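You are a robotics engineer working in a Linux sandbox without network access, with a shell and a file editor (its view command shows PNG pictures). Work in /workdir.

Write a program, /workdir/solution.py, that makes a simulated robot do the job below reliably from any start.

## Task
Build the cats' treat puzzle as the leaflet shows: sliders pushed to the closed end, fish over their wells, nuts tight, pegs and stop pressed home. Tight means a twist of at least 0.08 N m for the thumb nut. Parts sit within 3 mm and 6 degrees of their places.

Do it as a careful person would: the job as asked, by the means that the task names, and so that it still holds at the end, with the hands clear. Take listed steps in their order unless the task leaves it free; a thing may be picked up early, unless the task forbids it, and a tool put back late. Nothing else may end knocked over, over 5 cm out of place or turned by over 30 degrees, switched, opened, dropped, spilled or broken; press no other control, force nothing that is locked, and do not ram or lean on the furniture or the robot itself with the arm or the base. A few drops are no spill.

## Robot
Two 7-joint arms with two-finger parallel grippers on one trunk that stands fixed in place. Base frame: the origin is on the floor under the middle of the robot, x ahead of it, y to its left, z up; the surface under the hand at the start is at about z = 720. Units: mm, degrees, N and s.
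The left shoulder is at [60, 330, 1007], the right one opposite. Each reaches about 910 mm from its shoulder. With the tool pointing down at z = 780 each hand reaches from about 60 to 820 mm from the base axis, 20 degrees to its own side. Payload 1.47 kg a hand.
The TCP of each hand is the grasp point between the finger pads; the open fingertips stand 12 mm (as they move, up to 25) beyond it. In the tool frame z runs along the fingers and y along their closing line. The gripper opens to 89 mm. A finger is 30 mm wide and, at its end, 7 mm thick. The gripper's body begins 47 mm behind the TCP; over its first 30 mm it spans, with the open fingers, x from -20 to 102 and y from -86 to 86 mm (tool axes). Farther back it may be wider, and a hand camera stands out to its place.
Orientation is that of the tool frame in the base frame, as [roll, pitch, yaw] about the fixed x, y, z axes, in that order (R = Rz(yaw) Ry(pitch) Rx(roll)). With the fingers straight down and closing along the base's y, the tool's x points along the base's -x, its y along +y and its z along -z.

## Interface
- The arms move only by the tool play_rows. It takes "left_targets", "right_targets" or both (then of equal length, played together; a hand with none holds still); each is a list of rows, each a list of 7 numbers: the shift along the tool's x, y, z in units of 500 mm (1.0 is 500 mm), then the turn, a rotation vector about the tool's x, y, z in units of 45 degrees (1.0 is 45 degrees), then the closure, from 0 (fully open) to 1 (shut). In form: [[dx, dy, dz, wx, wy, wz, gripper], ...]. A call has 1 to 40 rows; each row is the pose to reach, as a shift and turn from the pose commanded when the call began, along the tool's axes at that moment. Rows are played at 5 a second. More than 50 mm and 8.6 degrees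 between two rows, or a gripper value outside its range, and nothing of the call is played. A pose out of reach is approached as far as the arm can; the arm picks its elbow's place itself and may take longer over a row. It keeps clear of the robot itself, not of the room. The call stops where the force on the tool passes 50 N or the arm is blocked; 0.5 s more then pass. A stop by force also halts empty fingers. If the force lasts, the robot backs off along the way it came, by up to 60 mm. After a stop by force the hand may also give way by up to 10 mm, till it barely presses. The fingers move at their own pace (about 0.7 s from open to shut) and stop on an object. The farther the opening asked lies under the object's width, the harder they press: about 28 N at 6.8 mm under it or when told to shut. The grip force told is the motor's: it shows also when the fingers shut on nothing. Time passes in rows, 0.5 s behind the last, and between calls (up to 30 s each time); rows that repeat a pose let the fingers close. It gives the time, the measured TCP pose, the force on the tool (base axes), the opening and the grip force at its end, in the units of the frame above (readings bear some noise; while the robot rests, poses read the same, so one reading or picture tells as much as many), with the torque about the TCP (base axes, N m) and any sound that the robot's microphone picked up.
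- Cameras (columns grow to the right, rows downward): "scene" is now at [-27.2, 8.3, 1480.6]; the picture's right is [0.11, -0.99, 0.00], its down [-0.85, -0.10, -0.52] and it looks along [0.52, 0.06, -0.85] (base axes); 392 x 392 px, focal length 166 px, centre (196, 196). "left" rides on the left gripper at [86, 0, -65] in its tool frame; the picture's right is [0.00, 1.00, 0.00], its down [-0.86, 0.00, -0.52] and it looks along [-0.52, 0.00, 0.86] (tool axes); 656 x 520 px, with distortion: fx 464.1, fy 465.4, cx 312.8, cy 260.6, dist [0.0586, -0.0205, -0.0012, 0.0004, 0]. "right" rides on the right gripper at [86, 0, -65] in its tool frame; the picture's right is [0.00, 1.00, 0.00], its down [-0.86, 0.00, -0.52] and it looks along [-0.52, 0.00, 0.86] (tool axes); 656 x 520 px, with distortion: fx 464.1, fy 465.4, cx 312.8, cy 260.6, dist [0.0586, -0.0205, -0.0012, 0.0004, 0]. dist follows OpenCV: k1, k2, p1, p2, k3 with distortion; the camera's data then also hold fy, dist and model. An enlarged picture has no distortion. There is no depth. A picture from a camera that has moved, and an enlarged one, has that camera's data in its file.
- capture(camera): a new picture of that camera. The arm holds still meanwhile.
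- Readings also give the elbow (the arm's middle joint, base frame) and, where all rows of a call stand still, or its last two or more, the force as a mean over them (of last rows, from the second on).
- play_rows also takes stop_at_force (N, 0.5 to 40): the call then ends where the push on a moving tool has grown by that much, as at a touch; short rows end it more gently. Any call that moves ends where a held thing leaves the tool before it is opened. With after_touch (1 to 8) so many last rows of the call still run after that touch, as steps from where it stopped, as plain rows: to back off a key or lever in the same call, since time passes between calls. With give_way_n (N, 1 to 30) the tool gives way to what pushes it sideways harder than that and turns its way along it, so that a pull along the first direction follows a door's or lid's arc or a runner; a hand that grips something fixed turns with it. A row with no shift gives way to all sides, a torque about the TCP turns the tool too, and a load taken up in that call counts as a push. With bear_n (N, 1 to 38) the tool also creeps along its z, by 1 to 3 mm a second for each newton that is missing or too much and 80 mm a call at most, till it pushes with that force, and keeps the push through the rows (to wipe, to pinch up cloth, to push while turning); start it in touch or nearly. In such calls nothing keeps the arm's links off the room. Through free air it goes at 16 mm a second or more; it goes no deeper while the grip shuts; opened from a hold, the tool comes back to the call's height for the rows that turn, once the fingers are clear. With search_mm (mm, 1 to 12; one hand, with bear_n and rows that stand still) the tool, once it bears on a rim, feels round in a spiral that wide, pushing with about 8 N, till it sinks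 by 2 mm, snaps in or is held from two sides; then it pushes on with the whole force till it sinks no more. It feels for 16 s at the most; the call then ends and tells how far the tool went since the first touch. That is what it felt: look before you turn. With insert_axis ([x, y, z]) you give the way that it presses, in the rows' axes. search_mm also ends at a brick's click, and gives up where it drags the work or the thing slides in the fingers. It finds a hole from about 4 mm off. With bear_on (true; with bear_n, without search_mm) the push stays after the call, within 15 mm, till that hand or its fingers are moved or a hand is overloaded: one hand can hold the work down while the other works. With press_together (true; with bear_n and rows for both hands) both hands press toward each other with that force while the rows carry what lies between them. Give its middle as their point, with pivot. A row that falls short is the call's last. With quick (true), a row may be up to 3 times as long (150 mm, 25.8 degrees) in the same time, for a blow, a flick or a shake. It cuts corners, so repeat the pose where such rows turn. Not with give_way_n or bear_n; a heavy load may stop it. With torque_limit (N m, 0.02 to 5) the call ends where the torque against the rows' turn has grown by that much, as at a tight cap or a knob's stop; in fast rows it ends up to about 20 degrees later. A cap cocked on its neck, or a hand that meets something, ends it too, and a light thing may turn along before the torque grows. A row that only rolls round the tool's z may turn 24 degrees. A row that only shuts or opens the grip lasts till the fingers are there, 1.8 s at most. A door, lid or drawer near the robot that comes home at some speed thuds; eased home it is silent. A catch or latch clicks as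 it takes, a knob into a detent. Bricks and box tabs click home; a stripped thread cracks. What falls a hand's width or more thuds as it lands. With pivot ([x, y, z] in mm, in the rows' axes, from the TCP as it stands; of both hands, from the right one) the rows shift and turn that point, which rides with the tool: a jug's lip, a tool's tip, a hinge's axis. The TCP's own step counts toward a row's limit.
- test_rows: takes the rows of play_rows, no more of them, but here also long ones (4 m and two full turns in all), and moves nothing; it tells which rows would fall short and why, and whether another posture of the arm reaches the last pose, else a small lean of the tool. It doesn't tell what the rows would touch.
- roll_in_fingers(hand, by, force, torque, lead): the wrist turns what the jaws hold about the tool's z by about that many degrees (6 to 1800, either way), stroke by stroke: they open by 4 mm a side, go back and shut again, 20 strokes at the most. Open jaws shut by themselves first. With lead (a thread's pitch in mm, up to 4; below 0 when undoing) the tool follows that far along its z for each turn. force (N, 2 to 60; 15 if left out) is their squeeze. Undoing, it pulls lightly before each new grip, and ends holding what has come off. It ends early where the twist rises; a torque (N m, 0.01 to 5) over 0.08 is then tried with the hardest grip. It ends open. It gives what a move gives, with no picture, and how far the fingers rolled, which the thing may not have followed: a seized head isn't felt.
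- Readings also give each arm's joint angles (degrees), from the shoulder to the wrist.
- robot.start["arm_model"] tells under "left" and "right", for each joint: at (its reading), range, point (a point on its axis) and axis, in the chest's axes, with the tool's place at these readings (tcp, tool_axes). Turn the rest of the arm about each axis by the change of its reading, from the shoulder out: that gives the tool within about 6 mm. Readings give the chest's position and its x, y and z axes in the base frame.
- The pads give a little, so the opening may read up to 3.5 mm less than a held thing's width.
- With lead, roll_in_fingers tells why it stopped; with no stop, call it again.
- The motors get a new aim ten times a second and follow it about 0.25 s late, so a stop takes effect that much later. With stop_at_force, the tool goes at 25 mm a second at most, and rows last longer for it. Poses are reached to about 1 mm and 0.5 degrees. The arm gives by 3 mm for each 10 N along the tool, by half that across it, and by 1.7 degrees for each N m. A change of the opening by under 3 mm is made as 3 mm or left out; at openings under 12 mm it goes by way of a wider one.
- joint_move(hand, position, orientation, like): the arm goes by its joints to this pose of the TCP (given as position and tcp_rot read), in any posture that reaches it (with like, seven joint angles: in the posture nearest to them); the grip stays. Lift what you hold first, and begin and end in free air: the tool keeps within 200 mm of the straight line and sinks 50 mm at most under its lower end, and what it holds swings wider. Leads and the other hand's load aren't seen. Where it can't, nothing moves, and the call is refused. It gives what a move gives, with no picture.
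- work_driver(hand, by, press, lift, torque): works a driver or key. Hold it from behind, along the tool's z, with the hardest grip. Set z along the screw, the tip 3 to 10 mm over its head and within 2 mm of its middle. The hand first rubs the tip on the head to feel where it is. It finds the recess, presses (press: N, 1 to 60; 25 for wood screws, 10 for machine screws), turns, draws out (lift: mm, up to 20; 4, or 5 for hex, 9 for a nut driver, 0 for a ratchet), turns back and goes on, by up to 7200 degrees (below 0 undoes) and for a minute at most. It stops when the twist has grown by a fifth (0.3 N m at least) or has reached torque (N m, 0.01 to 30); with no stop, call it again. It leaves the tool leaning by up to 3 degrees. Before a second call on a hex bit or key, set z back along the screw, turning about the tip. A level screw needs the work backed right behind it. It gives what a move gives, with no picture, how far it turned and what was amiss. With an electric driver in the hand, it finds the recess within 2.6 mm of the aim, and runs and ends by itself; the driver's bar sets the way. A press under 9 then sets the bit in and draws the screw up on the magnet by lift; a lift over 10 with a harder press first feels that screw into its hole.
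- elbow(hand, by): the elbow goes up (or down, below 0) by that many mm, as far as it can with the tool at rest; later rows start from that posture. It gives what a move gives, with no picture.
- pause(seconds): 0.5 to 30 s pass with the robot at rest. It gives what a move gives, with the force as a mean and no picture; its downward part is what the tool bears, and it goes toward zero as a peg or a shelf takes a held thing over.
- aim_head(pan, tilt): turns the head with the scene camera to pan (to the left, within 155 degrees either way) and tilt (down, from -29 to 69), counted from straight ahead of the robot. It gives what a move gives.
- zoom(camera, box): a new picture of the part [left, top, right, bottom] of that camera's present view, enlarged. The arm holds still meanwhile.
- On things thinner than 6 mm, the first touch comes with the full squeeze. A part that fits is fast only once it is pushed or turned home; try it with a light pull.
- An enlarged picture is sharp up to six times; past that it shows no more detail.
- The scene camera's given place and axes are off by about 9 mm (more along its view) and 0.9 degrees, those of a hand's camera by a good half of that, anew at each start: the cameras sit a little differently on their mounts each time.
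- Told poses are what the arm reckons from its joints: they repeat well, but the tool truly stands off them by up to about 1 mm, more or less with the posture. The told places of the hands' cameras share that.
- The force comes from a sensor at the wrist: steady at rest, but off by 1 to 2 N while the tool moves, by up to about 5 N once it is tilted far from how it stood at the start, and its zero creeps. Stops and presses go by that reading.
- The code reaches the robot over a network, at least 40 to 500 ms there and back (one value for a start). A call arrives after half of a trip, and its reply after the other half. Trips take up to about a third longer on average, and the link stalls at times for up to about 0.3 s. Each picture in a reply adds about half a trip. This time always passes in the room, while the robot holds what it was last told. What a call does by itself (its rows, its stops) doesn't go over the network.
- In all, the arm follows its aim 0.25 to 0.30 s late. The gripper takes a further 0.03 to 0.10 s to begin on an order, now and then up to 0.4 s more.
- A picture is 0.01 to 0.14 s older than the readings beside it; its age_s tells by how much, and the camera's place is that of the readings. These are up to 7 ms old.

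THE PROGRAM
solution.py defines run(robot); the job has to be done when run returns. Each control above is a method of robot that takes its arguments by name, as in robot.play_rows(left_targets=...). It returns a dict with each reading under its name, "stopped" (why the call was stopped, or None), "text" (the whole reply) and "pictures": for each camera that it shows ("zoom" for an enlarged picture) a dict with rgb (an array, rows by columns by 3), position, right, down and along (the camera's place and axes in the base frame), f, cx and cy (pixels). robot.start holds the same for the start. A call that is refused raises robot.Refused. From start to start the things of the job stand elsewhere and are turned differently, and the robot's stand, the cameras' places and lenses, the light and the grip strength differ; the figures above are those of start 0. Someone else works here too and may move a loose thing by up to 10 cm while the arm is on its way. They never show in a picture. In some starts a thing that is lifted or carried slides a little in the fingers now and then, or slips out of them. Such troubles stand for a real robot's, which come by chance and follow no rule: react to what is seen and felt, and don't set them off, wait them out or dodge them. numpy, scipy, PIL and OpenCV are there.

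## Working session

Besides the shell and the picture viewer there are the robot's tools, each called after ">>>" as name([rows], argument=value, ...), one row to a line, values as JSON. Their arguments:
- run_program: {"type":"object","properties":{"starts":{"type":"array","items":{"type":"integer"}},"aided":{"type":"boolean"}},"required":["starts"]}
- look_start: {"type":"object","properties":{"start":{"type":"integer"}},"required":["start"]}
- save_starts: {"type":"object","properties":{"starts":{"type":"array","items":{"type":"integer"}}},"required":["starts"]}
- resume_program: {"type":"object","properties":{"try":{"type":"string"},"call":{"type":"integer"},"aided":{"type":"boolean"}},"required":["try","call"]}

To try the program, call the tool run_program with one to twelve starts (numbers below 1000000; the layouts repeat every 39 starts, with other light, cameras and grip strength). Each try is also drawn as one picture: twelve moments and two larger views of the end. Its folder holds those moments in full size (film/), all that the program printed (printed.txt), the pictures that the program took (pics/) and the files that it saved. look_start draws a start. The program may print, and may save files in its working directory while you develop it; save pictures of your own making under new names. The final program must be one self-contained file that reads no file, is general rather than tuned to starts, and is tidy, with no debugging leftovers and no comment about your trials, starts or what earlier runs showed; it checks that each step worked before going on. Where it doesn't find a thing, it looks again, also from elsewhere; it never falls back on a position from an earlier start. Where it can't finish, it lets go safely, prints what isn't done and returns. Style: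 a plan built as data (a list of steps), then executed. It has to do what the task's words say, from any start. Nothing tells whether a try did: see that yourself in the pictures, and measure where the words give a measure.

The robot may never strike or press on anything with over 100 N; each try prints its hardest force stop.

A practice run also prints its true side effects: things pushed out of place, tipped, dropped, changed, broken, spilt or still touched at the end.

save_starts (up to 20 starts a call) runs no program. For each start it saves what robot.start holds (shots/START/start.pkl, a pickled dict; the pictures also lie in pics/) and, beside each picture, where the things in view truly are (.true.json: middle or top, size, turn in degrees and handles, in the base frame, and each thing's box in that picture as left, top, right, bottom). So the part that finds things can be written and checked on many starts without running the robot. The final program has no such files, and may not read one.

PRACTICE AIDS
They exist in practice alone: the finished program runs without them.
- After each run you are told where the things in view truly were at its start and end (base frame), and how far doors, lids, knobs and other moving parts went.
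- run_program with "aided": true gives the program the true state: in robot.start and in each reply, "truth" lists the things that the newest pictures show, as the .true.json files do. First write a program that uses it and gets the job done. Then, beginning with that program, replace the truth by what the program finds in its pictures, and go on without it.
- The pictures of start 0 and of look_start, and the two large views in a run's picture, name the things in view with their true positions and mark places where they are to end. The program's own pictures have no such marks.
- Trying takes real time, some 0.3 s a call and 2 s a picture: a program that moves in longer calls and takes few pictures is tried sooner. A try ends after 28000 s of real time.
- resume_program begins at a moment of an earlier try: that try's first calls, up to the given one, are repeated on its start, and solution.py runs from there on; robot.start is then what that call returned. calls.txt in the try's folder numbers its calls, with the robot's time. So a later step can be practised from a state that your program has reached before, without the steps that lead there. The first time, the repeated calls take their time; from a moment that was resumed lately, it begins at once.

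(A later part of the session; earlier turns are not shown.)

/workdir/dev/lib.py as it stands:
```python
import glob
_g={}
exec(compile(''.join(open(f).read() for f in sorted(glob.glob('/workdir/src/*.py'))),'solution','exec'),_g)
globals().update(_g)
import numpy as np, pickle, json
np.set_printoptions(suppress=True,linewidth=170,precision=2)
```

```bash
cd /workdir && sed -n 1,330p src/i_job.py
```

```text
# ---------------------------------------------------------------- the job

CAMERA_SPOT, CAMERA_AXIS = np.array([86.0, 0.0, -65.0]), np.array([-0.518, 0.0, 0.855])
# How to look: from which side (0 is from the shoulder), with which lean, from how far.
BOARD_LOOKS = [(140, 10, 360), (60, 20, 330), (-30, 35, 380)]
TABLE_LOOK = (0, 28, 430)
CLOSER_LOOKS = [(0, 25, 290), (0, 55, 300), (70, 5, 310), (-60, 5, 310)]
# Where each hand looks for parts, with y toward its own side.
SURVEY_SPOTS = [(690, 380), (400, 400)]
FURTHER_SPOTS = [(380, 130), (560, 250), (800, 150), (850, 450), (550, 520), (300, 300), (650, 0)]
OVER_THE_PART, OVER_THE_PLACE = 55.0, 22.0
WELL_SEEN, MOVES_PER_PART, NUT_TORQUE = 0.6, 8, 0.15
# A part is in once it stands less than slack above its place, or sinks by drop under a rim that it met.
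# On a rim it is tried at each of the probes (shifts in its own frame); with none, it feels round in a spiral.
Fit = namedtuple("Fit", "slack drop force probes")
PROBES = [(3.5, 0, 0), (0, 0, 0), *ring(1.3, 0, count=6), *ring(2.6, 0, count=10)]
FITS = {"slider": Fit(3.0, np.inf, 4.0, [(0, y, 0) for y in (0.8, -0.8, 1.6, -1.6)]),
        "stop": Fit(2.4, 3.0, 7.0, PROBES[2:]), "peg": Fit(2.4, 1.9, 7.0, PROBES),
        "fish": Fit(2.5, np.inf, 4.0, PROBES[2:]), "nut": Fit(6.8, 1.9, 4.0, PROBES)}
ROUND_FIT = Fit(2.5, np.inf, 5.0, [])
GRIPPED_PRESS, TOP_PRESS, PIN_TILT = 15.0, 44.0, 3.5


class Job:
    """The robot at the table, with the skills that the plan's steps call for."""

    def __init__(self, robot):
        self.robot, self.scene = robot, Scene()
        self.hands = {side: Hand(robot, side) for side in SIDES}
        self.hand = self.hands["right"]
        self.held = self.hold = self.width = None
        self.doubtful = []

    # ------------------------------------------------------------ looking

    def use(self, side):
        """Work with this hand; the other one waits at its side."""
        if self.hand is not self.hands[side]:
            self.park(next(hand for hand in self.hands.values() if hand.side != side))
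            self.hand = self.hands[side]
            self.hand.heard = ""
        return self.hand

    def park(self, hand):
        sign = SIDES[hand.side]
        hand.travel(shift(280, 560 * sign, 1010) @ pointing(45 * sign, 10), self.scene.relief())

    def look_at(self, target, around, lean, distance):
        """A picture of a spot, from as near to the wanted viewpoint as the arm gets."""
        hand, relief = self.hand, self.scene.relief()
        outward = heading(target - shoulder(hand.side))
        for share, change in itertools.product((1, 0.5, 0), (0, -10, 10, -20, 20)):
            tool = pointing(outward - share * around * SIDES[hand.side], lean + change)
            tool[:3, 3] = target - tool[:3, :3] @ (CAMERA_SPOT + distance * CAMERA_AXIS)
            if relief.judge(hand.side, tool, (FULL_OPENING,))[1] < 5:
                if not self.held:
                    hand.asked = FULL_OPENING
                hand.travel(tool, relief, self.load())
                return hand.look()
        raise OutOfReach(f"the {hand.side} hand cannot look at {target.round()}")

    def look_at_spot(self, x, y):
        return self.look_at(np.array([x, y * SIDES[self.hand.side], TABLE]), *TABLE_LOOK)

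    def spot_board(self):
        """Find the board roughly with the head's camera."""
        found = search_board(View(self.robot.start["pictures"]["scene"]))
        for pan, tilt in [(0, 55), (15, 45), (-15, 65)]:
            if found.quality > 0.55:
                break
            for hand in self.hands.values():
                self.park(hand)
            self.robot.aim_head(pan=pan, tilt=tilt)
            found = search_board(View(self.robot.capture(camera="scene")["pictures"]["scene"]))
        if found.quality < 0.45:
            raise Trouble("the board was not found")
        self.scene.board = found.pose

    def calibrate_camera(self):
        """Calibrate the working hand's camera on the board; gives the pictures taken."""
        hand, scene = self.hand, self.scene
        for offset in (0, -25, 25):
            views, tools = [], []
            for around, lean, distance in BOARD_LOOKS:
                views.append(self.look_at(placed(scene.board, BOARD_TOP * UP), around + offset, lean, distance))
                tools.append(hand.pose)
            scene.board = search_board(views[-1]).pose
            correction, board = calibrate(views, tools, scene.board)
            if board.quality > 0.85:
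                hand.correction, scene.board = correction, board.pose
                for view in views:
                    view.pose = view.told @ correction
                return views
        raise Trouble(f"the {hand.side} camera could not be calibrated")

    def survey(self):
        """Find the board, the leaflet and the parts."""
        scene, views = self.scene, []
        self.spot_board()
        for side, hand in self.hands.items():
            hand.gains = View(self.robot.start["pictures"][side]).gains
            self.use(side)
            views += self.calibrate_camera()
            views += [self.look_at_spot(*spot) for spot in SURVEY_SPOTS]
        leaflet = search_leaflet(views)
        for spot in [(720, 100), (650, -100)]:
            if leaflet.quality < 0.5:
                views.append(self.look_at_spot(*spot))
                leaflet = search_leaflet(views)
        scene.leaflet = leaflet.pose
        scene.bare = from_above(views, [view.mask("grey") for view in views], TABLE) > 0
        for view in views:
            scene.update(view, KINDS.values())
        self.search(lambda: any(scene.missing(kind) > 0 for kind in KINDS.values()), KINDS.values())

    def search(self, lacking, kinds):
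        """Look over the table from further viewpoints for as long as something is lacking."""
        scene = self.scene
        for side in sorted(SIDES, key=lambda side: side != self.hand.side):
            for spot in FURTHER_SPOTS + SURVEY_SPOTS:
                if not lacking():
                    return
                self.use(side)
                try:
                    view = self.look_at_spot(*spot)
                except OutOfReach:
                    continue
                scene.update(view, kinds)
                for kind in kinds:
                    stray = scene.study([view], kind) if scene.missing(kind) > 0 else None
                    if stray:
                        self.find_anew(stray)

    def find_board_again(self):
        """The board is not where it was."""
        scene = self.scene
        for look in [TABLE_LOOK, (40, 20, 430), (-40, 20, 430)]:
            view = self.look_at(placed(scene.board, BOARD_TOP * UP), *look)
            rough = search_board(view).pose
            rough = min([rough, rough @ turn("z", 180.0)], key=lambda pose: gap(pose, scene.board)[1])
            hidden = widened(view.fingers | view.silhouette(scene.built_pieces(), rough), 6)
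            found = fit_edges(view, BOARD_EDGES, rough, hidden, rough[:3, 3], (30, 30, 5), (20, 12, 6, 3, 2))
            if found.quality > 0.6:
                scene.board = found.pose
                return
        raise Trouble("the board was lost")

    def follow_board(self, view, point):
        """Refine the board's pose near a point; tells whether it is still about where it was."""
        hidden = self.scene.covered(view)
        if self.held:
            hidden |= widened(view.silhouette(self.held.kind.pieces, self.held_pose()), 8)
        found = fit_edges(view, BOARD_EDGES, self.scene.board, hidden, point, (3, 3, 0.3), (20, 10, 5, 3, 2))
        if found.quality > 0.4:
            self.scene.board = found.pose
        return found.quality > 0.4

    def find_anew(self, part):
        """Forget a part and look for it from several sides, around the place where it was."""
        kind, scene, spot = part.kind, self.scene, part.centre()
        scene.forget(part)
        for _ in range(2):
            spot[2], views = TABLE + 20, []
            for look in CLOSER_LOOKS:
                with contextlib.suppress(OutOfReach):
                    views.append(self.look_at(spot, *look))
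            found = scene.study(views, kind) if views else None
            if not found or np.linalg.norm((found.centre() - spot)[:2]) < 75:
                break
            spot = found.centre()
        if found:
            scene.note(found)
        for view in views:
            scene.update(view, [kind])
        for other in scene.parts(kind):
            other.studied |= np.linalg.norm((other.centre() - spot)[:2]) < 75

    # ------------------------------------------------------------ taking and carrying

    def held_pose(self):
        return self.hand.pose @ inverse(self.hold)

    def still_holds(self):
        return self.hand.opening > self.width - 6

    def load(self):
        return corners_of(self.held.kind, inverse(self.hold)) if self.held else np.zeros((0, 3))

    def choose(self, kind, places):
        """The easiest part of a kind and its next move toward the board; a part that is astray comes first."""
        scene = self.scene
        self.search(lambda: not scene.parts(kind), [kind])
        goals = [scene.board @ place for place in places]
        parts = sorted(scene.parts(kind), key=lambda part: (
            not part.astray, not is_upright(part.pose), part.quality < WELL_SEEN, gap(part.pose, goals[0])[0]))
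        if not parts:
            raise Trouble(f"no {kind.name} was found")
        options = []
        for part in parts if not parts[0].astray else ():
            planner = Planner(kind, scene.relief(part), goals, scene.rack_places(), self.hand.side)
            options.append((planner.without_table(part.pose), part, planner))
            if options[-1][0].cost < GOOD_ENOUGH:
                break
        move, chosen, _ = min(options, key=lambda option: option[0].cost, default=(NO_MOVE, parts[0], None))
        for _, part, planner in options:
            if move.cost > EXTRA_MOVE + 2 * GOOD_ENOUGH:
                staged = planner.by_table(part.pose, scene.free_spots(planner.relief, part.pose, goals[0]), move.cost)
                move, chosen = (staged, part) if staged.side else (move, chosen)
        if not move.side:
            planner = Planner(kind, scene.relief(chosen, hollows=True), goals, [], self.hand.side)
            move = planner.anyhow(chosen.pose, scene.free_spots(planner.relief, chosen.pose, goals[0])[:5])
        if not move.side:
            self.doubtful.append(chosen)
            raise Trouble(f"no {kind.name} is in reach")
        return chosen, move

    def take(self, part, move):
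        """Look at a part and its neighbours from close by; grips it, and tells so, if they lie as expected."""
        hand, kind, scene = self.use(move.side), part.kind, self.scene
        hand.asked = move.grasp.width + ROOM_TO_TAKE
        hand.travel(raised(twisted(kind, part.pose, move.grasp.askew) @ move.hold, OVER_THE_PART), scene.relief())
        view = hand.look()
        pose, quality = fit_part(view, kind, part.pose, view.mask(kind.colour), view.fingers, (14, 8, 4, 2))
        distance, angle = gap(pose, part.pose)
        if quality < (0.2 if part.studied else 0.4) or distance > 6 or angle > 8:
            self.find_anew(part)
            return False
        part.pose, part.quality, tool = pose, np.inf, twisted(kind, pose, move.grasp.askew) @ move.hold
        scene.update(view, KINDS.values())
        part.quality = 1.0
        if not scene.relief(part).clearances(placed(tool, gripper_points(move.grasp.width, hand.asked)))[0] > -1:
            return False
        self.lay_hold(part, move, tool)
        return True

    def lay_hold(self, part, move, tool):
        self.doubtful.append(part)
        self.close_on(part.kind, tool, move.grasp.width)
        self.doubtful.pop()
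        self.scene.forget(part)
        off = to_vector(inverse(tool) @ self.hand.pose)
        self.held, self.hold = part, move.hold @ from_vector(off * [1, 0, 1, 0, 1, 0])

    def tidy(self, part, move):
        """Put a part that is astray or hemmed in on a free spot, and see how it comes to lie."""
        hand, scene, tool = self.use(move.side), self.scene, part.pose @ move.hold
        hand.asked = move.grasp.width + ROOM_TO_LEAVE
        hand.travel(raised(tool, OVER_THE_PART), scene.relief())
        self.lay_hold(part, move, tool)
        part.pose = move.goal
        hand.travel(raised(move.goal @ self.hold, OVER_THE_PLACE), scene.relief(), self.load())
        hand.feel(raised(hand.aim, -OVER_THE_PLACE - 10), force=3, step=4)
        self.let_go()
        self.find_anew(Part(part.kind, move.goal))

    def close_on(self, kind, tool, width):
        """Go down around a part by feel and grip it."""
        hand, self.width = self.hand, width
        if hand.pose[2, 3] > tool[2, 3] + 28:
            hand.move(raised(tool, 25))
        if hand.feel(tool, force=8, step=5) and hand.pose[2, 3] > tool[2, 3] + 2:
            raise Trouble(f"the fingers met something on their way to the {kind.name}")
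        hand.grip(width - 10)
        if not -5 < hand.opening - width < 4:
            raise Trouble(f"the {kind.name} was not gripped")

    def follow_held(self, view):
        """Measure how the part sits in the fingers; it may have slid or turned between the pads."""
        kind, tool, lay = self.held.kind, self.hand.pose, self.held.pose
        hidden, pinched = widened(view.fingers, 2), shift(z=fingertip(self.width) - 8)
        grip = lay @ self.hold @ pinched

        def fit_from(start, sigmas):
            def pose_at(x):
                x = x + start
                return tool @ pinched @ shift(*x[:3]) @ turn("y", x[3]) @ inverse(grip) @ slid(lay, (0, 0, x[4]), grip[:3, 3])
            spin = 3.0 if kind.symmetry is not ROUND else 0.3
            return fit_any_edges(view, kind.pieces, pose_at, (*sigmas, spin), hidden)

        best = fit_from(np.zeros(5), (0.6, 0.4, 0.6, 0.6))
        if best.quality < 0.5:
            starts = itertools.product((0, -4, 4, -8, 8), (0,), (0, 4, -4, 8, 12), (0, -12, 12), (0,))
            slid_to = max((fit_from(np.array(start), (3, 0.4, 3, 6)) for start in starts), key=lambda seen: seen.quality)
            best = slid_to if slid_to.quality > best.quality + 0.12 else best
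        if best.quality < 0.35:
            raise Trouble(f"the {kind.name} is not seen in the fingers")
        self.hold = inverse(best.pose) @ tool

    def rim_height(self, goal):
        """How far over a pose the held part is clear of everything."""
        underside = np.vstack([piece * [share, share, 1] for piece in self.held.kind.pieces for share in (0, 0.5, 1)])
        return -self.scene.relief().clearances(placed(goal, underside))[1]

    def hover(self, goal):
        """Carry the part to over a pose; gives a picture taken there."""
        tool = raised(goal @ self.hold, self.rim_height(goal) + OVER_THE_PLACE)
        self.hand.travel(tool, self.scene.relief(), self.load())
        if not self.still_holds():
            raise Trouble(f"the {self.held.kind.name} was dropped")
        view = self.hand.look()
        self.follow_held(view)
        return view

    def above(self, goal):
        """How far the held part is above a pose."""
        return self.held_pose()[2, 3] - goal[2, 3]

    def lower(self, goal, force):
        """Lower the part by feel toward a pose."""
        hand, tool = self.hand, goal @ self.hold
        hand.move(raised(tool, self.rim_height(goal) + 5))
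        hand.feel(raised(tool, -10), force)

    def insert(self, goal):
        """Lower the part into its place, feeling for the hole on a rim; tells whether it went in."""
        hand, fit = self.hand, FITS.get(self.held.kind.name, ROUND_FIT)
        self.lower(goal, fit.force)
        heights = [self.above(goal)]

        def is_in():
            return heights[-1] <= max(fit.slack, max(heights) - fit.drop)

        for probe in fit.probes:
            if not is_in():
                tool = goal @ shift(*probe) @ self.hold
                hand.move(raised(hand.aim, 7), raised(tool, heights[-1] + 7))
                hand.feel(raised(tool, -10), fit.force)
                heights.append(self.above(goal))
        if not fit.probes and not is_in():
            hand.search_hole(4)
```

```bash
cd /workdir && sed -n 330,600p src/i_job.py; cat dev/hooks.py
```

```text
            hand.search_hole(4)
            hand.feel(raised(hand.aim, -6 - max(0, self.above(goal))), fit.force)
            heights.append(self.above(goal))
        return is_in()

    def let_go(self, height=OVER_THE_PART):
        self.hand.grip(self.width + ROOM_TO_LEAVE)
        self.held = None
        self.hand.settle()
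        self.hand.rise(height)

    def set_aside(self, goal):
        """Put the part on the table or into the rack, to take it anew."""
        kind, rack = self.held.kind, self.scene.rack()
        view = self.hover(goal)
        if is_upright(goal) and not is_upright(kind.rest):
            hidden = widened(view.fingers | view.silhouette(kind.pieces, self.held_pose()), 6)
            found = fit_edges(view, RACK_EDGES, rack.pose, hidden, goal[:3, 3], (4, 4, 1.5), (20, 10, 5, 3, 2))
            if found.quality < 0.35:
                self.doubtful.append(rack)
                raise Trouble("the rack is not where it was")
            goal, rack.pose = found.pose @ inverse(rack.pose) @ goal, found.pose
            if not self.insert(goal):
                raise Trouble(f"the {kind.name} does not go into the rack")
        else:
            self.lower(goal, 3)
        self.scene.loose.append(Part(kind, goal))
        self.let_go()

    def fetch(self, step):
        """Take a part with a grasp that suits its place; gives its turn about the place's axis."""
        for _ in range(MOVES_PER_PART):
            part, move = self.choose(step.kind, step.places)
            if part.quality < WELL_SEEN and not part.studied:
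                self.find_anew(part)
            elif move.target == "anyhow":
                self.tidy(part, move)
            elif self.take(part, move):
                if move.target == "board":
                    return inverse(self.scene.board @ step.places[0]) @ move.goal
                self.set_aside(move.goal)
        raise Trouble(f"no grasp of the {step.kind.name} suits its place")

    # ------------------------------------------------------------ working in the board

    def bring(self, step):
        """Fetch a part and set it into the board; the fingers stay on it."""
        scene, place = self.scene, step.places[0] @ self.fetch(step)
        for _ in range(3):
            if not self.follow_board(self.hover(scene.board @ place), placed(scene.board, place[:3, 3])):
                self.find_board_again()
                continue
            fingers = gripper_points(self.width, self.width + ROOM_TO_LEAVE)
            if scene.relief().clearances(placed(scene.board @ place @ self.hold, fingers))[0] < -2.5:
                raise Trouble(f"the {step.kind.name} has shifted in the fingers")
            self.hand.heard = ""
            if self.insert(scene.board @ place):
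                self.held, scene.built[step.words] = None, Part(step.kind, place)
                return
        raise Trouble(f"the {step.kind.name} does not go in")

    def reach_over(self, step, spins=None, room=ROOM_TO_TAKE + 4):
        """Bring open fingers straight over the step's part; gives their pose on it."""
        scene, part = self.scene, self.scene.built[step.words]
        pose, grasp = scene.board @ part.pose, part.kind.grasps[0]
        kind = part.kind._replace(grasps=[grasp._replace(spins=spins or grasp.spins)], symmetry=ONE_WAY)
        move = Planner(kind, scene.relief(part), [], [], self.hand.side).move(pose, [pose], "board")
        if not move.side:
            raise OutOfReach(f"the {kind.name} cannot be reached from above")
        hand, self.hold, self.width = self.use(move.side), move.hold, move.grasp.width
        hand.asked = move.grasp.width + room
        hand.travel(raised(pose @ move.hold, 45), scene.relief())
        self.inspect(step)
        return scene.board @ part.pose @ move.hold

    def seat(self, step):
        """Have the step's part in the board and the fingers on it, be it for the first time or again."""
        if step.words in self.scene.built:
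            self.close_on(step.kind, self.reach_over(step), self.width)
        else:
            self.bring(step)

    def sighting(self, part, view):
        """Where a picture shows a part of the board, from where it should be; None if it is not there."""
        scene, hidden = self.scene, widened(view.fingers, 2)
        self.follow_board(view, placed(scene.board, part.pose[:3, 3]))
        goal, sunk = scene.board @ part.pose, BOARD_TOP - part.pose[2, 3]
        pieces = [np.maximum(piece, (-np.inf, -np.inf, sunk)) for piece in part.kind.pieces
                  if piece[:, 2].max() > sunk + 1]
        tips, turns = 0.01 if is_upright(part.kind.rest) else 8, 8 if part.kind.symmetry is ONE_WAY else 0.01
        seen = fit_any_edges(view, pieces, lambda x: goal @ from_vector(x), (0.7, 0.7, 2, tips, tips, turns), hidden)
        shown, coloured = overlap(view, pieces, seen.pose, view.mask(part.kind.colour), hidden)
        return inverse(goal) @ seen.pose if shown > 0.2 and coloured > 0.3 else None

    def inspect(self, step):
        """How far the step's part shows to be off its place; if it is gone, it is looked for."""
        scene, part = self.scene, self.scene.built[step.words]
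        offset = self.sighting(part, self.hand.look())
        if offset is None:
            back = self.hand.aim, self.hand.asked
            self.find_board_again()
            offset = self.sighting(part, self.look_at(placed(scene.board, part.pose[:3, 3]), *CLOSER_LOOKS[0]))
            if offset is None:
                del scene.built[step.words]
                self.find_anew(Part(part.kind, scene.board @ part.pose))
                raise Trouble(f"the {part.kind.name} is not in its place")
            self.hand.asked = back[1]
            self.hand.travel(back[0], scene.relief())
        return offset

    # ------------------------------------------------------------ the skills

    def set_in(self, step):
        """A fish on its stud, a cup in its recess or a lid on its cup."""
        if step.words not in self.scene.built:
            self.bring(step)
            self.let_go()
        self.inspect(step)

    def slide_in(self, step):
        """A slider into the bay, and along the channel till it meets the end or the slider before it."""
        self.seat(step)
        hand, scene, part = self.hand, self.scene, self.scene.built[step.words]
        end = scene.board @ shift(*step.places[-1][:3, 3] - part.pose[:3, 3]) @ part.pose
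        tool, along = raised(end @ self.hold, self.above(end) + 0.5), -scene.board[:3, 0]
        hand.feel(shift(*-8 * along) @ tool, force=8, step=5)
        hand.feel(shift(*5 * along) @ tool, force=4, step=1.5)
        short = (end[:3, 3] - self.held_pose()[:3, 3]) @ along
        part.pose = shift(short) @ inverse(scene.board) @ end
        self.let_go()
        self.inspect(step)
        if abs(short) > 2.5:
            raise Trouble(f"the slider stopped {short:.0f} mm short of its place")

    def screw_on(self, step):
        """A nut onto its stud, rolled on till the twist rises."""
        self.seat(step)
        for _ in range(3):
            tight = self.hand.roll(NUT_TORQUE)
            if tight or self.sighting(self.scene.built[step.words], self.hand.look()) is None:
                break
        self.let_go()
        height = self.inspect(step)[2, 3]
        if not tight or height > 2.5:
            raise Trouble("the nut is not tight")

    def plug_in(self, step):
        """A pin into its hole, set upright if it leans, and pressed till it snaps."""
        if step.words not in self.scene.built:
            self.bring(step)
            self.scene.built[step.words].snapped = self.hand.press(GRIPPED_PRESS, depth=5)
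            self.let_go()
        part, offset = self.scene.built[step.words], self.inspect(step)
        if tilt(offset) > PIN_TILT:
            with contextlib.suppress(OutOfReach):
                self.straighten(step, heading(offset[:3, 2]))
        if not part.snapped:
            self.press_on_top(step)
        part.pose = raised(step.places[0], -PIN_PROUD)
        self.inspect(step)

    def straighten(self, step, towards):
        """Fingers that close along the way in which a pin leans set it upright; it is pressed in their grip."""
        part = self.scene.built[step.words]
        self.close_on(part.kind, self.reach_over(step, (towards - 90, towards + 90), room=26), self.width)
        self.hand.heard = ""
        part.snapped |= self.hand.press(GRIPPED_PRESS, depth=7)
        self.let_go()

    def press_on_top(self, step):
        """Press a pin home with the tips of the shut fingers."""
        part, tool = self.scene.built[step.words], self.reach_over(step)
        hand = self.hand
        top = TABLE + step.places[0][2, 3] - PIN_PROUD + corners_of(part.kind)[:, 2].max() + fingertip(0)
        hand.heard = ""
        hand.grip(0.0)
        hand.move(raised(tool, top + PIN_PROUD + 8 - tool[2, 3]))
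        hand.feel(raised(tool, top - 6 - tool[2, 3]), force=3)
        snapped = hand.press(TOP_PRESS, depth=hand.pose[2, 3] - top + 4)
        proud = hand.pose[2, 3] - top
        hand.rise(12)
        self.let_go(30)
        if not snapped and proud > 1.5:
            raise Trouble(f"the {part.kind.name} does not go home")

    def recover(self):
        """Free the hand after trouble, with its part put back, and look anew at what is in doubt."""
        hand = self.hand
        if self.held and self.still_holds():
            with contextlib.suppress(Trouble):
                hand.rise(15)
                self.set_aside(self.held.pose)
        if self.held:
            self.doubtful.append(Part(self.held.kind, self.held_pose()))
            if self.still_holds():
                hand.feel(raised(hand.aim, -150), force=3, step=5)
        self.held = None
        hand.grip(min(FULL_OPENING, hand.opening + ROOM_TO_LEAVE))
        hand.settle()
        hand.rise(40)
        while self.doubtful:
            self.find_anew(self.doubtful.pop())


# ---------------------------------------------------------------- the plan

# places: the poses that the part takes in turn, in the board's frame.
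Step = namedtuple("Step", "words skill kind places")
ATTEMPTS = 5


def make_plan(board):
    """The leaflet's steps; the pegs go in from the far side, so that none stands in the way."""
    slider, stop, fish, nut, peg, lid = (KINDS[name] for name in ("slider", "stop", "fish", "nut", "peg", "lid"))
    holes = sorted(PEG_HOLES, key=lambda hole: -np.linalg.norm(placed(board, (*hole, 0)) - shoulder("right")))
    return [
        *[Step(f"slider {i + 1} at the closed end", Job.slide_in, slider,
               [shift(BAY_X, CHANNEL_Y, FLOOR), shift(CHANNEL_END + 25 + 50 * i, CHANNEL_Y, FLOOR)]) for i in range(3)],
        Step("stop pressed home", Job.plug_in, stop, [shift(*STOP_HOLE, FLOOR - STEM + PIN_PROUD)]),
        *[Step(f"fish {i + 1} over its well", Job.set_in, fish, [shift(*stud, BOARD_TOP)])
          for i, stud in enumerate(STUDS)],
        *[Step(f"nut {i + 1} tight", Job.screw_on, nut, [shift(*stud, BOARD_TOP + FISH_THICK + 1)])
          for i, stud in enumerate(STUDS)],
        *[Step(f"peg {i + 1} pressed home", Job.plug_in, peg, [shift(*hole, BOARD_TOP - STEM + PIN_PROUD)])
          for i, hole in enumerate(holes)],
        *[Step(f"{name} in its recess", Job.set_in, KINDS[name], [shift(*centre, FLOOR)])
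          for name, centre in RECESSES.items()],
        *[Step(f"lid on the {name}", Job.set_in, lid, [shift(*centre, FLOOR + CUP_HEIGHTS[name] - LID_PLUG)])
          for name, centre in RECESSES.items()],
    ]


def attempt(job, words, action):
    """Do something, trying again after trouble; tells whether it worked."""
    for _ in range(ATTEMPTS):
        try:
            action()
            return True
        except Trouble as trouble:
            print(f"{words}: {trouble}")
            with contextlib.suppress(Trouble):
                job.recover()
    return False


def run(robot):
    job = Job(robot)
    surveyed = attempt(job, "survey", job.survey)
    plan = make_plan(job.scene.board if surveyed else np.eye(4))
    while surveyed and plan and attempt(job, plan[0].words, functools.partial(plan[0].skill, job, plan[0])):
        plan.pop(0)
    attempt(job, "hands clear", functools.partial(job.park, job.hand))
    print("Not done: " + "; ".join(step.words for step in plan) if plan else "The puzzle is built.")




# ======================= development hooks
import time, pickle, sys, traceback, builtins
np.set_printoptions(suppress=True, linewidth=200, precision=1)
_LOG = open('log.txt', 'w'); _PICS = []; _T0 = time.time(); _ST = dict(t=0, n=0, pic=0)
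def log(*a):
    builtins.print(*a, file=_LOG); _LOG.flush()
def print(*a):
    log('>>', *a)
    if not str(a[0]).startswith('  '): builtins.print(*a)
class _Proxy:
    def __init__(s, r): s._r = r; s.start = r.start; s.Refused = r.Refused
    def __getattr__(s, k):
        f = getattr(s._r, k)
        def g(**a):
            _ST['n'] += 1
            try: r = f(**a)
            except s.Refused as e:
                log(f"   #{_ST['n']} {k} REFUSED {e}"); raise
            side = a.get('hand') or a.get('camera') or ('left' if 'left_targets' in a else 'right')
            opts = {o: np.round(v, 2).tolist() for o, v in a.items() if o not in ('left_targets', 'right_targets', 'hand', 'camera', 'position', 'orientation', 'like')}
            rows = a.get(side + '_targets', [])
            if 'time' in r and side + '_position' in r:
                _ST['t'] = r['time']
                extra = {x: r[x] for x in r if x not in s.start and x != 'truth' and 'allow a turn' not in x and 'mean force' not in x and 'stopped in' not in x}
                if 'truth' in r: _ST['truth'] = r['truth']
                log(f"   #{_ST['n']} t{r['time']:.0f} {k[:4]} {side[0]} n{len(rows)} {opts or ''} p{r[side+'_position']} f{r[side+'_wrist_force']} w{r[side+'_gripper_width']} q{np.round(r[side+'_joint angles']).astype(int).tolist()} {_pin(np.array(r[side+'_position']))} {r['stopped'] or ''} {extra or ''}")
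            elif k == 'test_rows':
                if any('short' in x for x in r): log(f"   #{_ST['n']} test", r['text'][:300])
            elif k == 'capture':
                _ST['last'] = r['pictures'][a['camera']]; _ST['truth'] = r.get('truth'); log(f"   #{_ST['n']} capture {side}")
            return r
        return g
def _wrap(cls, name, after):
    f = getattr(cls, name)
    def g(self, *a, **k):
        r = f(self, *a, **k); after(self, r, *a); return r
    setattr(cls, name, g)
def _looked(h, v):
    j = _ST['job']; v.n = _ST['n']
    pickle.dump(dict(pic=_ST['last'], cor=h.correction, gains=h.gains, tool=h.pose, opening=h.opening, side=h.side, held=j.held and j.held.kind.name, hold=j.hold, lay=j.held and j.held.pose, truth=_ST.get('truth'), width=j.width,
        board=j.scene.board, leaflet=j.scene.leaflet, built=[(p.kind.name, p.pose) for p in j.scene.built.values()], loose=[(p.kind.name, p.pose, p.quality) for p in j.scene.loose], bare=np.packbits(j.scene.bare) if j.scene.bare is not None else None, caller=[f.name for f in traceback.extract_stack()[-6:-2]]), open(f"v{_ST['n']:04d}.pkl", 'wb'))
_wrap(Hand, 'look', _looked)
_wrap(Job, 'choose', lambda j, r, *a: log(' choose', r[0].kind.name, r[0].centre(), 'q%.2f' % r[0].quality, r[1].side, r[1].target, 'cost %.1f' % r[1].cost, 'lean %.0f' % angle_between(r[1].hold[:3, 2], -UP), 'goal', r[1].goal[:3, 3], 'tilt %.0f>%.0f' % (tilt(r[0].pose), tilt(r[1].goal)), 'w%.0f' % r[1].grasp.width))
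_wrap(Job, 'survey', lambda j, r: log(' survey', j.scene.board[:3, 3], heading(j.scene.board[:, 0]), 'leaflet', j.scene.leaflet[:3, 3], [to_vector(h.correction) for h in j.hands.values()], {k.name: j.scene.missing(k) for k in KINDS.values() if j.scene.missing(k)}))
_fa, _fe, _fp = fit_any_edges, fit_edges, fit_part
def fit_any_edges(view, pieces, pose_at, sigmas, hidden):
    r = _fa(view, pieces, pose_at, sigmas, hidden)
    _ST['any'] = r.quality
    if sigmas[0] < 1: _ST['firm'] = r.quality
    _ST['best'] = r.quality if sigmas[0] < 1 else max(_ST.get('best', 0), r.quality)
    return r
def fit_part(view, kind, pose, *a):
    r = _fp(view, kind, pose, *a)
    if sys._getframe(1).f_code.co_name == 'take': log('  seen q%.2f' % r.quality, centre_of(kind, r.pose) - centre_of(kind, pose), 'turn %.1f' % gap(r.pose, pose)[1])
    return r
_fh = Job.follow_held
def _follow_held(j, v):
    old = j.hold
    try: _fh(j, v)
    finally:
        c = centre_of(j.held.kind, j.held_pose()); t = [np.array(x['centre']) - c for x in (_ST.get('truth') or []) if 'centre' in x and np.linalg.norm(np.array(x['centre']) - c) < 20]
        log('  held q%.2f/%.2f' % (_ST['firm'], _ST['best']), to_vector(old @ inverse(j.hold)), 'true-est', *t)
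Job.follow_held = _follow_held
def fit_edges(view, model, pose, hidden, about, *a):
    r = _fe(view, model, pose, hidden, about, *a)
    log('  edges', model.colour, 'q%.2f' % r.quality, placed(r.pose @ inverse(pose), about) - about, 'yaw %.2f' % wrap(heading(r.pose[:, 0]) - heading(pose[:, 0])))
    return r
_attempt = attempt
def attempt(job, words, action):
    log(f"== {words} t={_ST['t']:.0f} real={time.time()-_T0:.0f}"); _ST['words'] = words
    return _attempt(job, words, action)
_wrap(Job, 'insert', lambda j, r, goal: log('  inserted', r, 'above %.1f' % j.above(goal), 'off', (j.held_pose() - goal)[:2, 3]))
_wrap(Job, 'sighting', lambda j, r, *a: log('  sighting', None if r is None else to_vector(r), 'q%.2f' % _ST['any'], 'shown %.2f col %.2f' % _ST['ov']))
_wrap(Hand, 'press', lambda h, r, f: log('  pressed', f, h.heard))
def _truth_near(c, name):
    return [(x['centre'], x.get('tilt')) for x in (_ST.get('truth') or []) if name in x['name'] and 'rack' not in x['name'] and np.linalg.norm(np.array(x['centre']) - c) < 40]
_wrap(Scene, 'study', lambda s, r, views, kind: log('  study', kind.name, [v.n for v in views], *(['none'] if r is None else [r.centre(), 'tilt %.0f' % tilt(r.pose), 'astray', r.astray, 'q', _ST['fits'][-4:], 'board', placed(inverse(s.board), r.centre()), 'true', _truth_near(r.centre(), kind.name)])))
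_fia, _fany = fit_in_all, fit_anyhow; _ST['fits'] = []
def fit_in_all(*a, level=False):
    r = _fia(*a, level=level)
    if level: _ST['fits'].append(round(float(r.quality), 2))
    return r
def fit_anyhow(*a):
    r = _fany(*a); _ST['fits'].append(round(float(r.quality), 2)); return r

_ov = overlap
def overlap(*a):
    _ST['ov'] = r = _ov(*a); return r
_feel = Hand.feel
def _feel2(h, goal, *a, **k):
    before = (h.pose - h.aim)[:3, 3]; r = _feel(h, goal, *a, **k)
    log('  feel servo', before, '->', (h.pose - h.aim)[:3, 3]); return r
Hand.feel = _feel2
def _pin(p):
    j = _ST['job']
    if 'pressed' not in _ST.get('words', ''): return ''
    near = [t for t in _ST.get('truth') or [] if ('peg' in t['name'] or 'stop' in t['name']) and np.hypot(*(np.array(t['centre']) - p)[:2]) < 32 and t['centre'][2] > 738]
    return ' '.join(f"T{t['centre']}/{t.get('tilt')}" for t in near)
_init = Job.__init__
def _job_init(self, robot):
    _ST['job'] = self; _init(self, robot)
Job.__init__ = _job_init
_make_plan, _run = make_plan, run
def make_plan(board):
    return [s for s in _make_plan(board) if ONLY(s.words, board)]
def run(robot):
    try: _run(_Proxy(robot))
    except Exception:
        log(traceback.format_exc()); builtins.print(traceback.format_exc()[-700:])
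    builtins.print(f"sim {_ST['t']:.0f} real {time.time()-_T0:.0f}")
```

```bash
cd /workdir && grep -E "^==|^>>|^ choose|^ DROPPED|^  study|^  held|^  inserted|^  pressed|^  sighting" runs/015_start23/log.txt | cut -c1-190; cat dev/show.py; cat tmp/t25.py
```

```text
== spoil peg 1 pressed home t=83
 choose peg [ 590.8 -230.8  727.7] q0.70 right board cost 2.5 lean 65 goal [599.9 -23.3 744. ] tilt 91>0 w16
 DROPPED peg (0, -75) 17.28152146703375
  study peg [59, 63, 66, 69] [423.5  44.3 742.3] tilt 89 astray True q [0.81, 0.81, 0.64, 0.19] board [-26.1 -77.7  22.3] true [([424.0, 44.0, 743.0], 91)]
== peg 1 pressed home t=154 real=413
 choose peg [423.5  44.3 742.3] q1.20 left anyhow cost 22.6 lean 90 goal [334.7 -32.3 728. ] tilt 89>90 w47
  study peg [88, 91, 94, 97] [332.1 -56.4 727.7] tilt 91 astray False q [0.96, 0.96, 0.71, 0.92] board [  47.4 -192.2    7.7] true [([332.0, -56.0, 728.0], 91)]
 choose peg [332.1 -56.4 727.7] q1.20 left board cost 1.7 lean 60 goal [599.9 -23.3 744. ] tilt 91>0 w16
  held q0.81/0.81 [-0.9 -0.5  0.2  0.3  0.9  0. ] true-est [0.3 0.4 0.8]
  inserted True above 0.1 off [ 1.4 -1. ]
  pressed 15.0 snap
  sighting [-0.3  0.4 -2.4  0.8 -0.2  0. ] q0.91 shown 1.00 col 0.56
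  sighting [-0.4  0.3 -0.4  0.4  0.9  0. ] q0.91 shown 1.00 col 0.57
== spoil peg 2 pressed home t=286
 choose peg [ 556.8 -464.   727.7] q0.74 right board cost 2.7 lean 60 goal [612.  -68.5 744. ] tilt 91>0 w16
 DROPPED peg (171, 0) 36.781455972971536
  study peg [137, 141, 144, 147] [ 653.8 -233.5  727.7] tilt 91 astray False q [0.96, 0.96, 0.69, 0.94] board [302.2  72.6   7.7] true [([654.0, -233.0, 727.0], 91)]
  study peg [150, 153, 156, 159] [ 653.4 -232.7  727.7] tilt 91 astray False q [0.95, 0.73, 0.95, 0.94] board [301.4  72.4   7.7] true [([654.0, -233.0, 727.0], 91)]
== peg 2 pressed home t=381 real=1053
 choose peg [ 707.7 -106.4  727.7] q1.05 right board cost 13.0 lean 60 goal [612.  -68.5 744. ] tilt 91>0 w16
  held q0.65/0.65 [-0.4  0.3 -0.1  0.1  0.3  0. ] true-est [ 1.6 -0.3 -1.2]
  inserted True above 2.7 off [1.6 0.5]
  pressed 15.0 
  sighting [ 0.1 -0.  -0.2 -1.1  0.2  0. ] q0.91 shown 1.00 col 0.64
  sighting [ 0.6  0.1 -0.3  1.4 -2.5  0. ] q0.90 shown 1.00 col 0.83
  pressed 44.0 snap
  sighting [-0.   0.5 -0.8  3.4  2.   0. ] q0.93 shown 1.00 col 0.79
== spoil peg 3 pressed home t=477
 choose peg [ 697.2 -215.8  727.7] q1.03 right table cost 11.2 lean 116 goal [ 366.3 -131.7  728.2] tilt 91>91 w16
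  held q0.82/0.82 [-1.2  0.2  0.2 -0.1  0.6 -0. ] true-est [ 0.7  0.1 -1.8]
 choose peg [ 346.  -120.   727.7] q1.00 left board cost 3.2 lean 60 goal [551.5 -35.8 744. ] tilt 91>0 w16
 DROPPED peg (20, 70) 34.08122070944037
  study peg [245, 248, 251, 254] [574.6  38.5 748.8] tilt 69 astray True q [0.79, 0.63, 0.8, 0.19] board [19.2 66.6 28.8] true [([575.0, 39.0, 748.0], 70)]
== peg 3 pressed home t=584 real=1687
 choose peg [574.6  38.5 748.8] q1.20 left anyhow cost 19.2 lean 94 goal [381.3 -56.  729.8] tilt 69>94 w16
  study peg [269, 272, 275, 278] [359.5 -58.  727.7] tilt 91 astray False q [0.94, 0.94, 0.74, 0.92] board [  56.8 -166.2    7.7] true [([360.0, -58.0, 728.0], 91)]
 choose peg [359.5 -58.  727.7] q1.20 left board cost 2.3 lean 60 goal [551.5 -35.8 744. ] tilt 91>0 w16
  held q0.80/0.80 [-0.7 -0.1  0.5 -0.3  1.2 -0. ] true-est [-0.2 -0.2  0.8]
  inserted True above 1.7 off [ 1.1 -0.2]
  pressed 15.0 
  sighting [-0.2  0.2 -1.3  1.2 -0.8 -0. ] q0.91 shown 1.00 col 0.57
  sighting [ 0.5  0.9 -1.   2.1 -5.6  0. ] q0.89 shown 1.00 col 0.71
  pressed 44.0 snap
  sighting [-0.3  0.7 -0.4  3.5 -1.2  0. ] q0.93 shown 1.00 col 0.61
== spoil peg 4 pressed home t=728
 choose peg [ 653.4 -232.7  727.7] q1.20 right board cost 4.5 lean 65 goal [562.9 -81.2 744. ] tilt 91>0 w16
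 DROPPED peg (60, 40) 43.68118088093468
  study peg [341, 344, 347, 350] [570.3 -22.8 756.5] tilt 91 astray True q [0.64, 0.82, 0.62, 0.13] board [77.6 47.4 36.5] true [([552.0, -36.0, 764.0], 1), ([571.0, -22.0, 757.0], 91), ([60
== peg 4 pressed home t=787 real=2348
 choose peg [570.3 -22.8 756.5] q1.20 right anyhow cost 11.1 lean 91 goal [343.3 -30.2 728.1] tilt 91>91 w47
  study peg [365, 368, 371] [357.7 -50.4 727.7] tilt 91 astray False q [0.13, 0.73, 0.95, 0.96] board [  48.8 -165.     7.7] true [([358.0, -50.0, 728.0], 91)]
 choose peg [357.7 -50.4 727.7] q1.20 left board cost 4.4 lean 65 goal [562.9 -81.2 744. ] tilt 91>0 w16
  held q0.79/0.79 [-1.8  0.4 -0.3  0.1  1.1  0. ] true-est [0.1 0.2 0. ]
  inserted True above 1.4 off [ 0.  -0.3]
  pressed 15.0 
  sighting [-0.4 -0.3 -0.9 -0.1  0.9 -0. ] q0.92 shown 1.00 col 0.60
  sighting [-0.   0.1 -0.3  1.6  2.5  0. ] q0.88 shown 1.00 col 0.84
  pressed 44.0 snap
  sighting [ 0.   0.2  0.  -1.1 -0.  -0. ] q0.92 shown 1.00 col 0.80
== spoil peg 5 pressed home t=936
 choose peg [ 691.5 -294.7  727.7] q1.03 right table cost 9.6 lean 91 goal [ 346.  -143.5  728.2] tilt 91>91 w16
  held q0.83/0.83 [-1.4 -0.5 -0.1  0.1  0.9  0. ] true-est [ 0.8 -0.9 -1.1]
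 choose peg [ 346.  -120.   727.7] q1.00 right board cost 2.1 lean 60 goal [504.6 -49.  744. ] tilt 91>0 w16
 DROPPED peg (-20, -5) 16.681588515735708
  study peg [463, 466, 469, 472] [519.9  57.8 756.8] tilt 91 astray True q [0.84, 0.84, 0.63, 0.09] board [-14.2  17.5  36.8] true [([520.0, 58.0, 757.0], 91)]
== peg 5 pressed home t=1038 real=3053
 choose peg [519.9  57.8 756.8] q1.20 right anyhow cost 5.3 lean 91 goal [322.6 -56.1 728.1] tilt 91>91 w16
  study peg [487, 490, 493] [346.4 -56.1 727.7] tilt 91 astray False q [0.95, 0.96, 0.72, 0.96] board [  50.8 -179.6    7.7] true [([346.0, -55.0, 727.0], 91)]
 choose peg [346.4 -56.1 727.7] q1.20 right board cost 3.0 lean 65 goal [504.6 -49.  744. ] tilt 91>0 w16
  held q0.71/0.71 [ 0.3 -0.   0.1 -0.   0.3 -0. ] true-est [-0.2 -1.3 -2. ]
  inserted True above 3.1 off [-0.3 -0. ]
  pressed 15.0 
  sighting [-0.   0.  -0.8 -0.4 -0.9 -0. ] q0.91 shown 1.00 col 0.58
  sighting [-0.1  0.5 -0.9  3.3 -2.5 -0. ] q0.88 shown 1.00 col 0.72
  pressed 44.0 snap
  sighting [-0.1  0.2 -0.8  2.9 -0.3  0. ] q0.93 shown 1.00 col 0.63
"show.py out cols scale run:n ... : saved views with the program's beliefs drawn in"
import sys; sys.path.insert(0,'/workdir/dev')
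from lib import *
def outline(im,v,pieces,pose,c,z=1):
    for p in pieces:
        h=cv2.convexHull(np.round((np.clip(v.project(placed(pose,p)),-3000,3000)+.5)*z*16-8).astype('i4')); cv2.polylines(im,[h],True,c,1,cv2.LINE_AA,4)
def load(run,n):
    d=pickle.load(open(f'/workdir/runs/{run}/v{int(n):04d}.pkl','rb')); return d,View(d['pic'],d['cor'],d['gains'])
def draw(d,v,z=1):
    im=cv2.resize(v.rgb.clip(0,255).astype('u1'),None,fx=z,fy=z,interpolation=cv2.INTER_CUBIC)
    for k,p,q in d['loose']: outline(im,v,KINDS[k].pieces,p,(255,0,255),z)
    for k,p in d['built']: outline(im,v,KINDS[k].pieces,d['board']@p,(0,255,255),z)
    if d['held']: outline(im,v,KINDS[d['held']].pieces,d['tool']@inverse(d['hold']),(255,255,255),z)
    for p in v.project(placed(d['board'],BOARD_EDGES.edges[:,:3])): cv2.circle(im,tuple(((np.clip(p,-99,2000)+.5)*z).astype(int)),1,(255,0,0),-1)
    return im
if __name__=='__main__':
    out,cols,z=sys.argv[1],int(sys.argv[2]),float(sys.argv[3]); ims=[]
    for a in sys.argv[4:]:
        if ':' in a: run,a=a.split(':')
        d,v=load(run,a); im=draw(d,v,z); cv2.putText(im,f"{run[4:]} {a} {d['caller'][-1]}",(4,16),0,.55,(255,0,0),2); ims.append(im)
    ims+=[ims[0]*0]*(-len(ims)%cols)
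    cv2.imwrite(out,np.vstack([np.hstack(ims[i:i+cols]) for i in range(0,len(ims),cols)])[...,::-1])
"plan rescues for the drop study's cases, and look for false finds"
from drops import *
import time
C=cases()
def bare_of(run):
    fs=sorted(glob.glob(f'../runs/{run}/v*.pkl'))[:10]; vs=[load(run,f[-8:-4])[1] for f in fs]
    return from_above(vs,[v.mask('grey') for v in vs],TABLE)>0
def scene_of(d,run,B={}):
    s=Scene(); s.board=d['board']; s.leaflet=d['leaflet']; s.built={i:Part(KINDS[k],p) for i,(k,p) in enumerate(d['built'])}; s.loose=[Part(KINDS[k],p,q) for k,p,q in d['loose'] if k in KINDS]
    if run not in B: B[run]=bare_of(run)
    s.bare=B[run]; return s
if __name__=='__main__':
  for i in map(int,sys.argv[1:]):
    c=C[i]; kind=KINDS[c['kind']]; L=[load(c['run'],n) for n in c['views'][:3]]; views=[v for d,v in L]; s=scene_of(L[0][0],c['run'])
    t0=time.time(); p=s.study(views,kind); t1=time.time()
    if p is None: print(i,kind.name,'none'); continue
    tr=c['truth'] or (c['spot'],-1,0)
    pl=Planner(kind,s.relief(p,hollows=True),[],[],'right'); m=pl.anyhow(p.pose,s.free_spots(pl.relief,p.pose,s.board)[:5])
    print(i,kind.name,p.centre()-tr[0],'tilt %.0f/%.0f'%(tilt(p.pose),tr[1]),'astray',p.astray,'t %.0f %.0f'%(t1-t0,time.time()-t1),'|',m.side,'cost %.1f'%m.cost,*([] if not m.side else ['w%.0f'%m.grasp.width,'lean %.0f>%.0f'%(180-tilt(p.pose@m.hold),180-tilt(m.goal@m.hold)),'tilt>%.0f'%tilt(m.goal),'low %.1f'%(corners_of(kind,m.goal)[:,2].min()-TABLE)]),flush=True)
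```

```bash
cd /workdir && export OPENBLAS_NUM_THREADS=1; cat dev/lib.py; ls runs/015_start4/v*.pkl | head -30 | tr '\n' ' '; python dev/show.py tmp/a.png 4 0.6 015_start4:70 73 76 79 015_start12:58 61 64 67
```

```text
import glob
_g={}
exec(compile(''.join(open(f).read() for f in sorted(glob.glob('/workdir/src/*.py'))),'solution','exec'),_g)
globals().update(_g)
import numpy as np, pickle, json
np.set_printoptions(suppress=True,linewidth=170,precision=2)
runs/015_start4/v0007.pkl runs/015_start4/v0010.pkl runs/015_start4/v0013.pkl runs/015_start4/v0016.pkl runs/015_start4/v0020.pkl runs/015_start4/v0026.pkl runs/015_start4/v0029.pkl runs/015_start4/v0032.pkl runs/015_start4/v0035.pkl runs/015_start4/v0038.pkl runs/015_start4/v0041.pkl runs/015_start4/v0044.pkl runs/015_start4/v0047.pkl runs/015_start4/v0050.pkl runs/015_start4/v0053.pkl runs/015_start4/v0056.pkl runs/015_start4/v0059.pkl runs/015_start4/v0062.pkl runs/015_start4/v0065.pkl runs/015_start4/v0070.pkl runs/015_start4/v0073.pkl runs/015_start4/v0076.pkl runs/015_start4/v0079.pkl runs/015_start4/v0082.pkl runs/015_start4/v0098.pkl runs/015_start4/v0101.pkl runs/015_start4/v0104.pkl runs/015_start4/v0107.pkl runs/015_start4/v0122.pkl runs/015_start4/v0125.pkl 
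```

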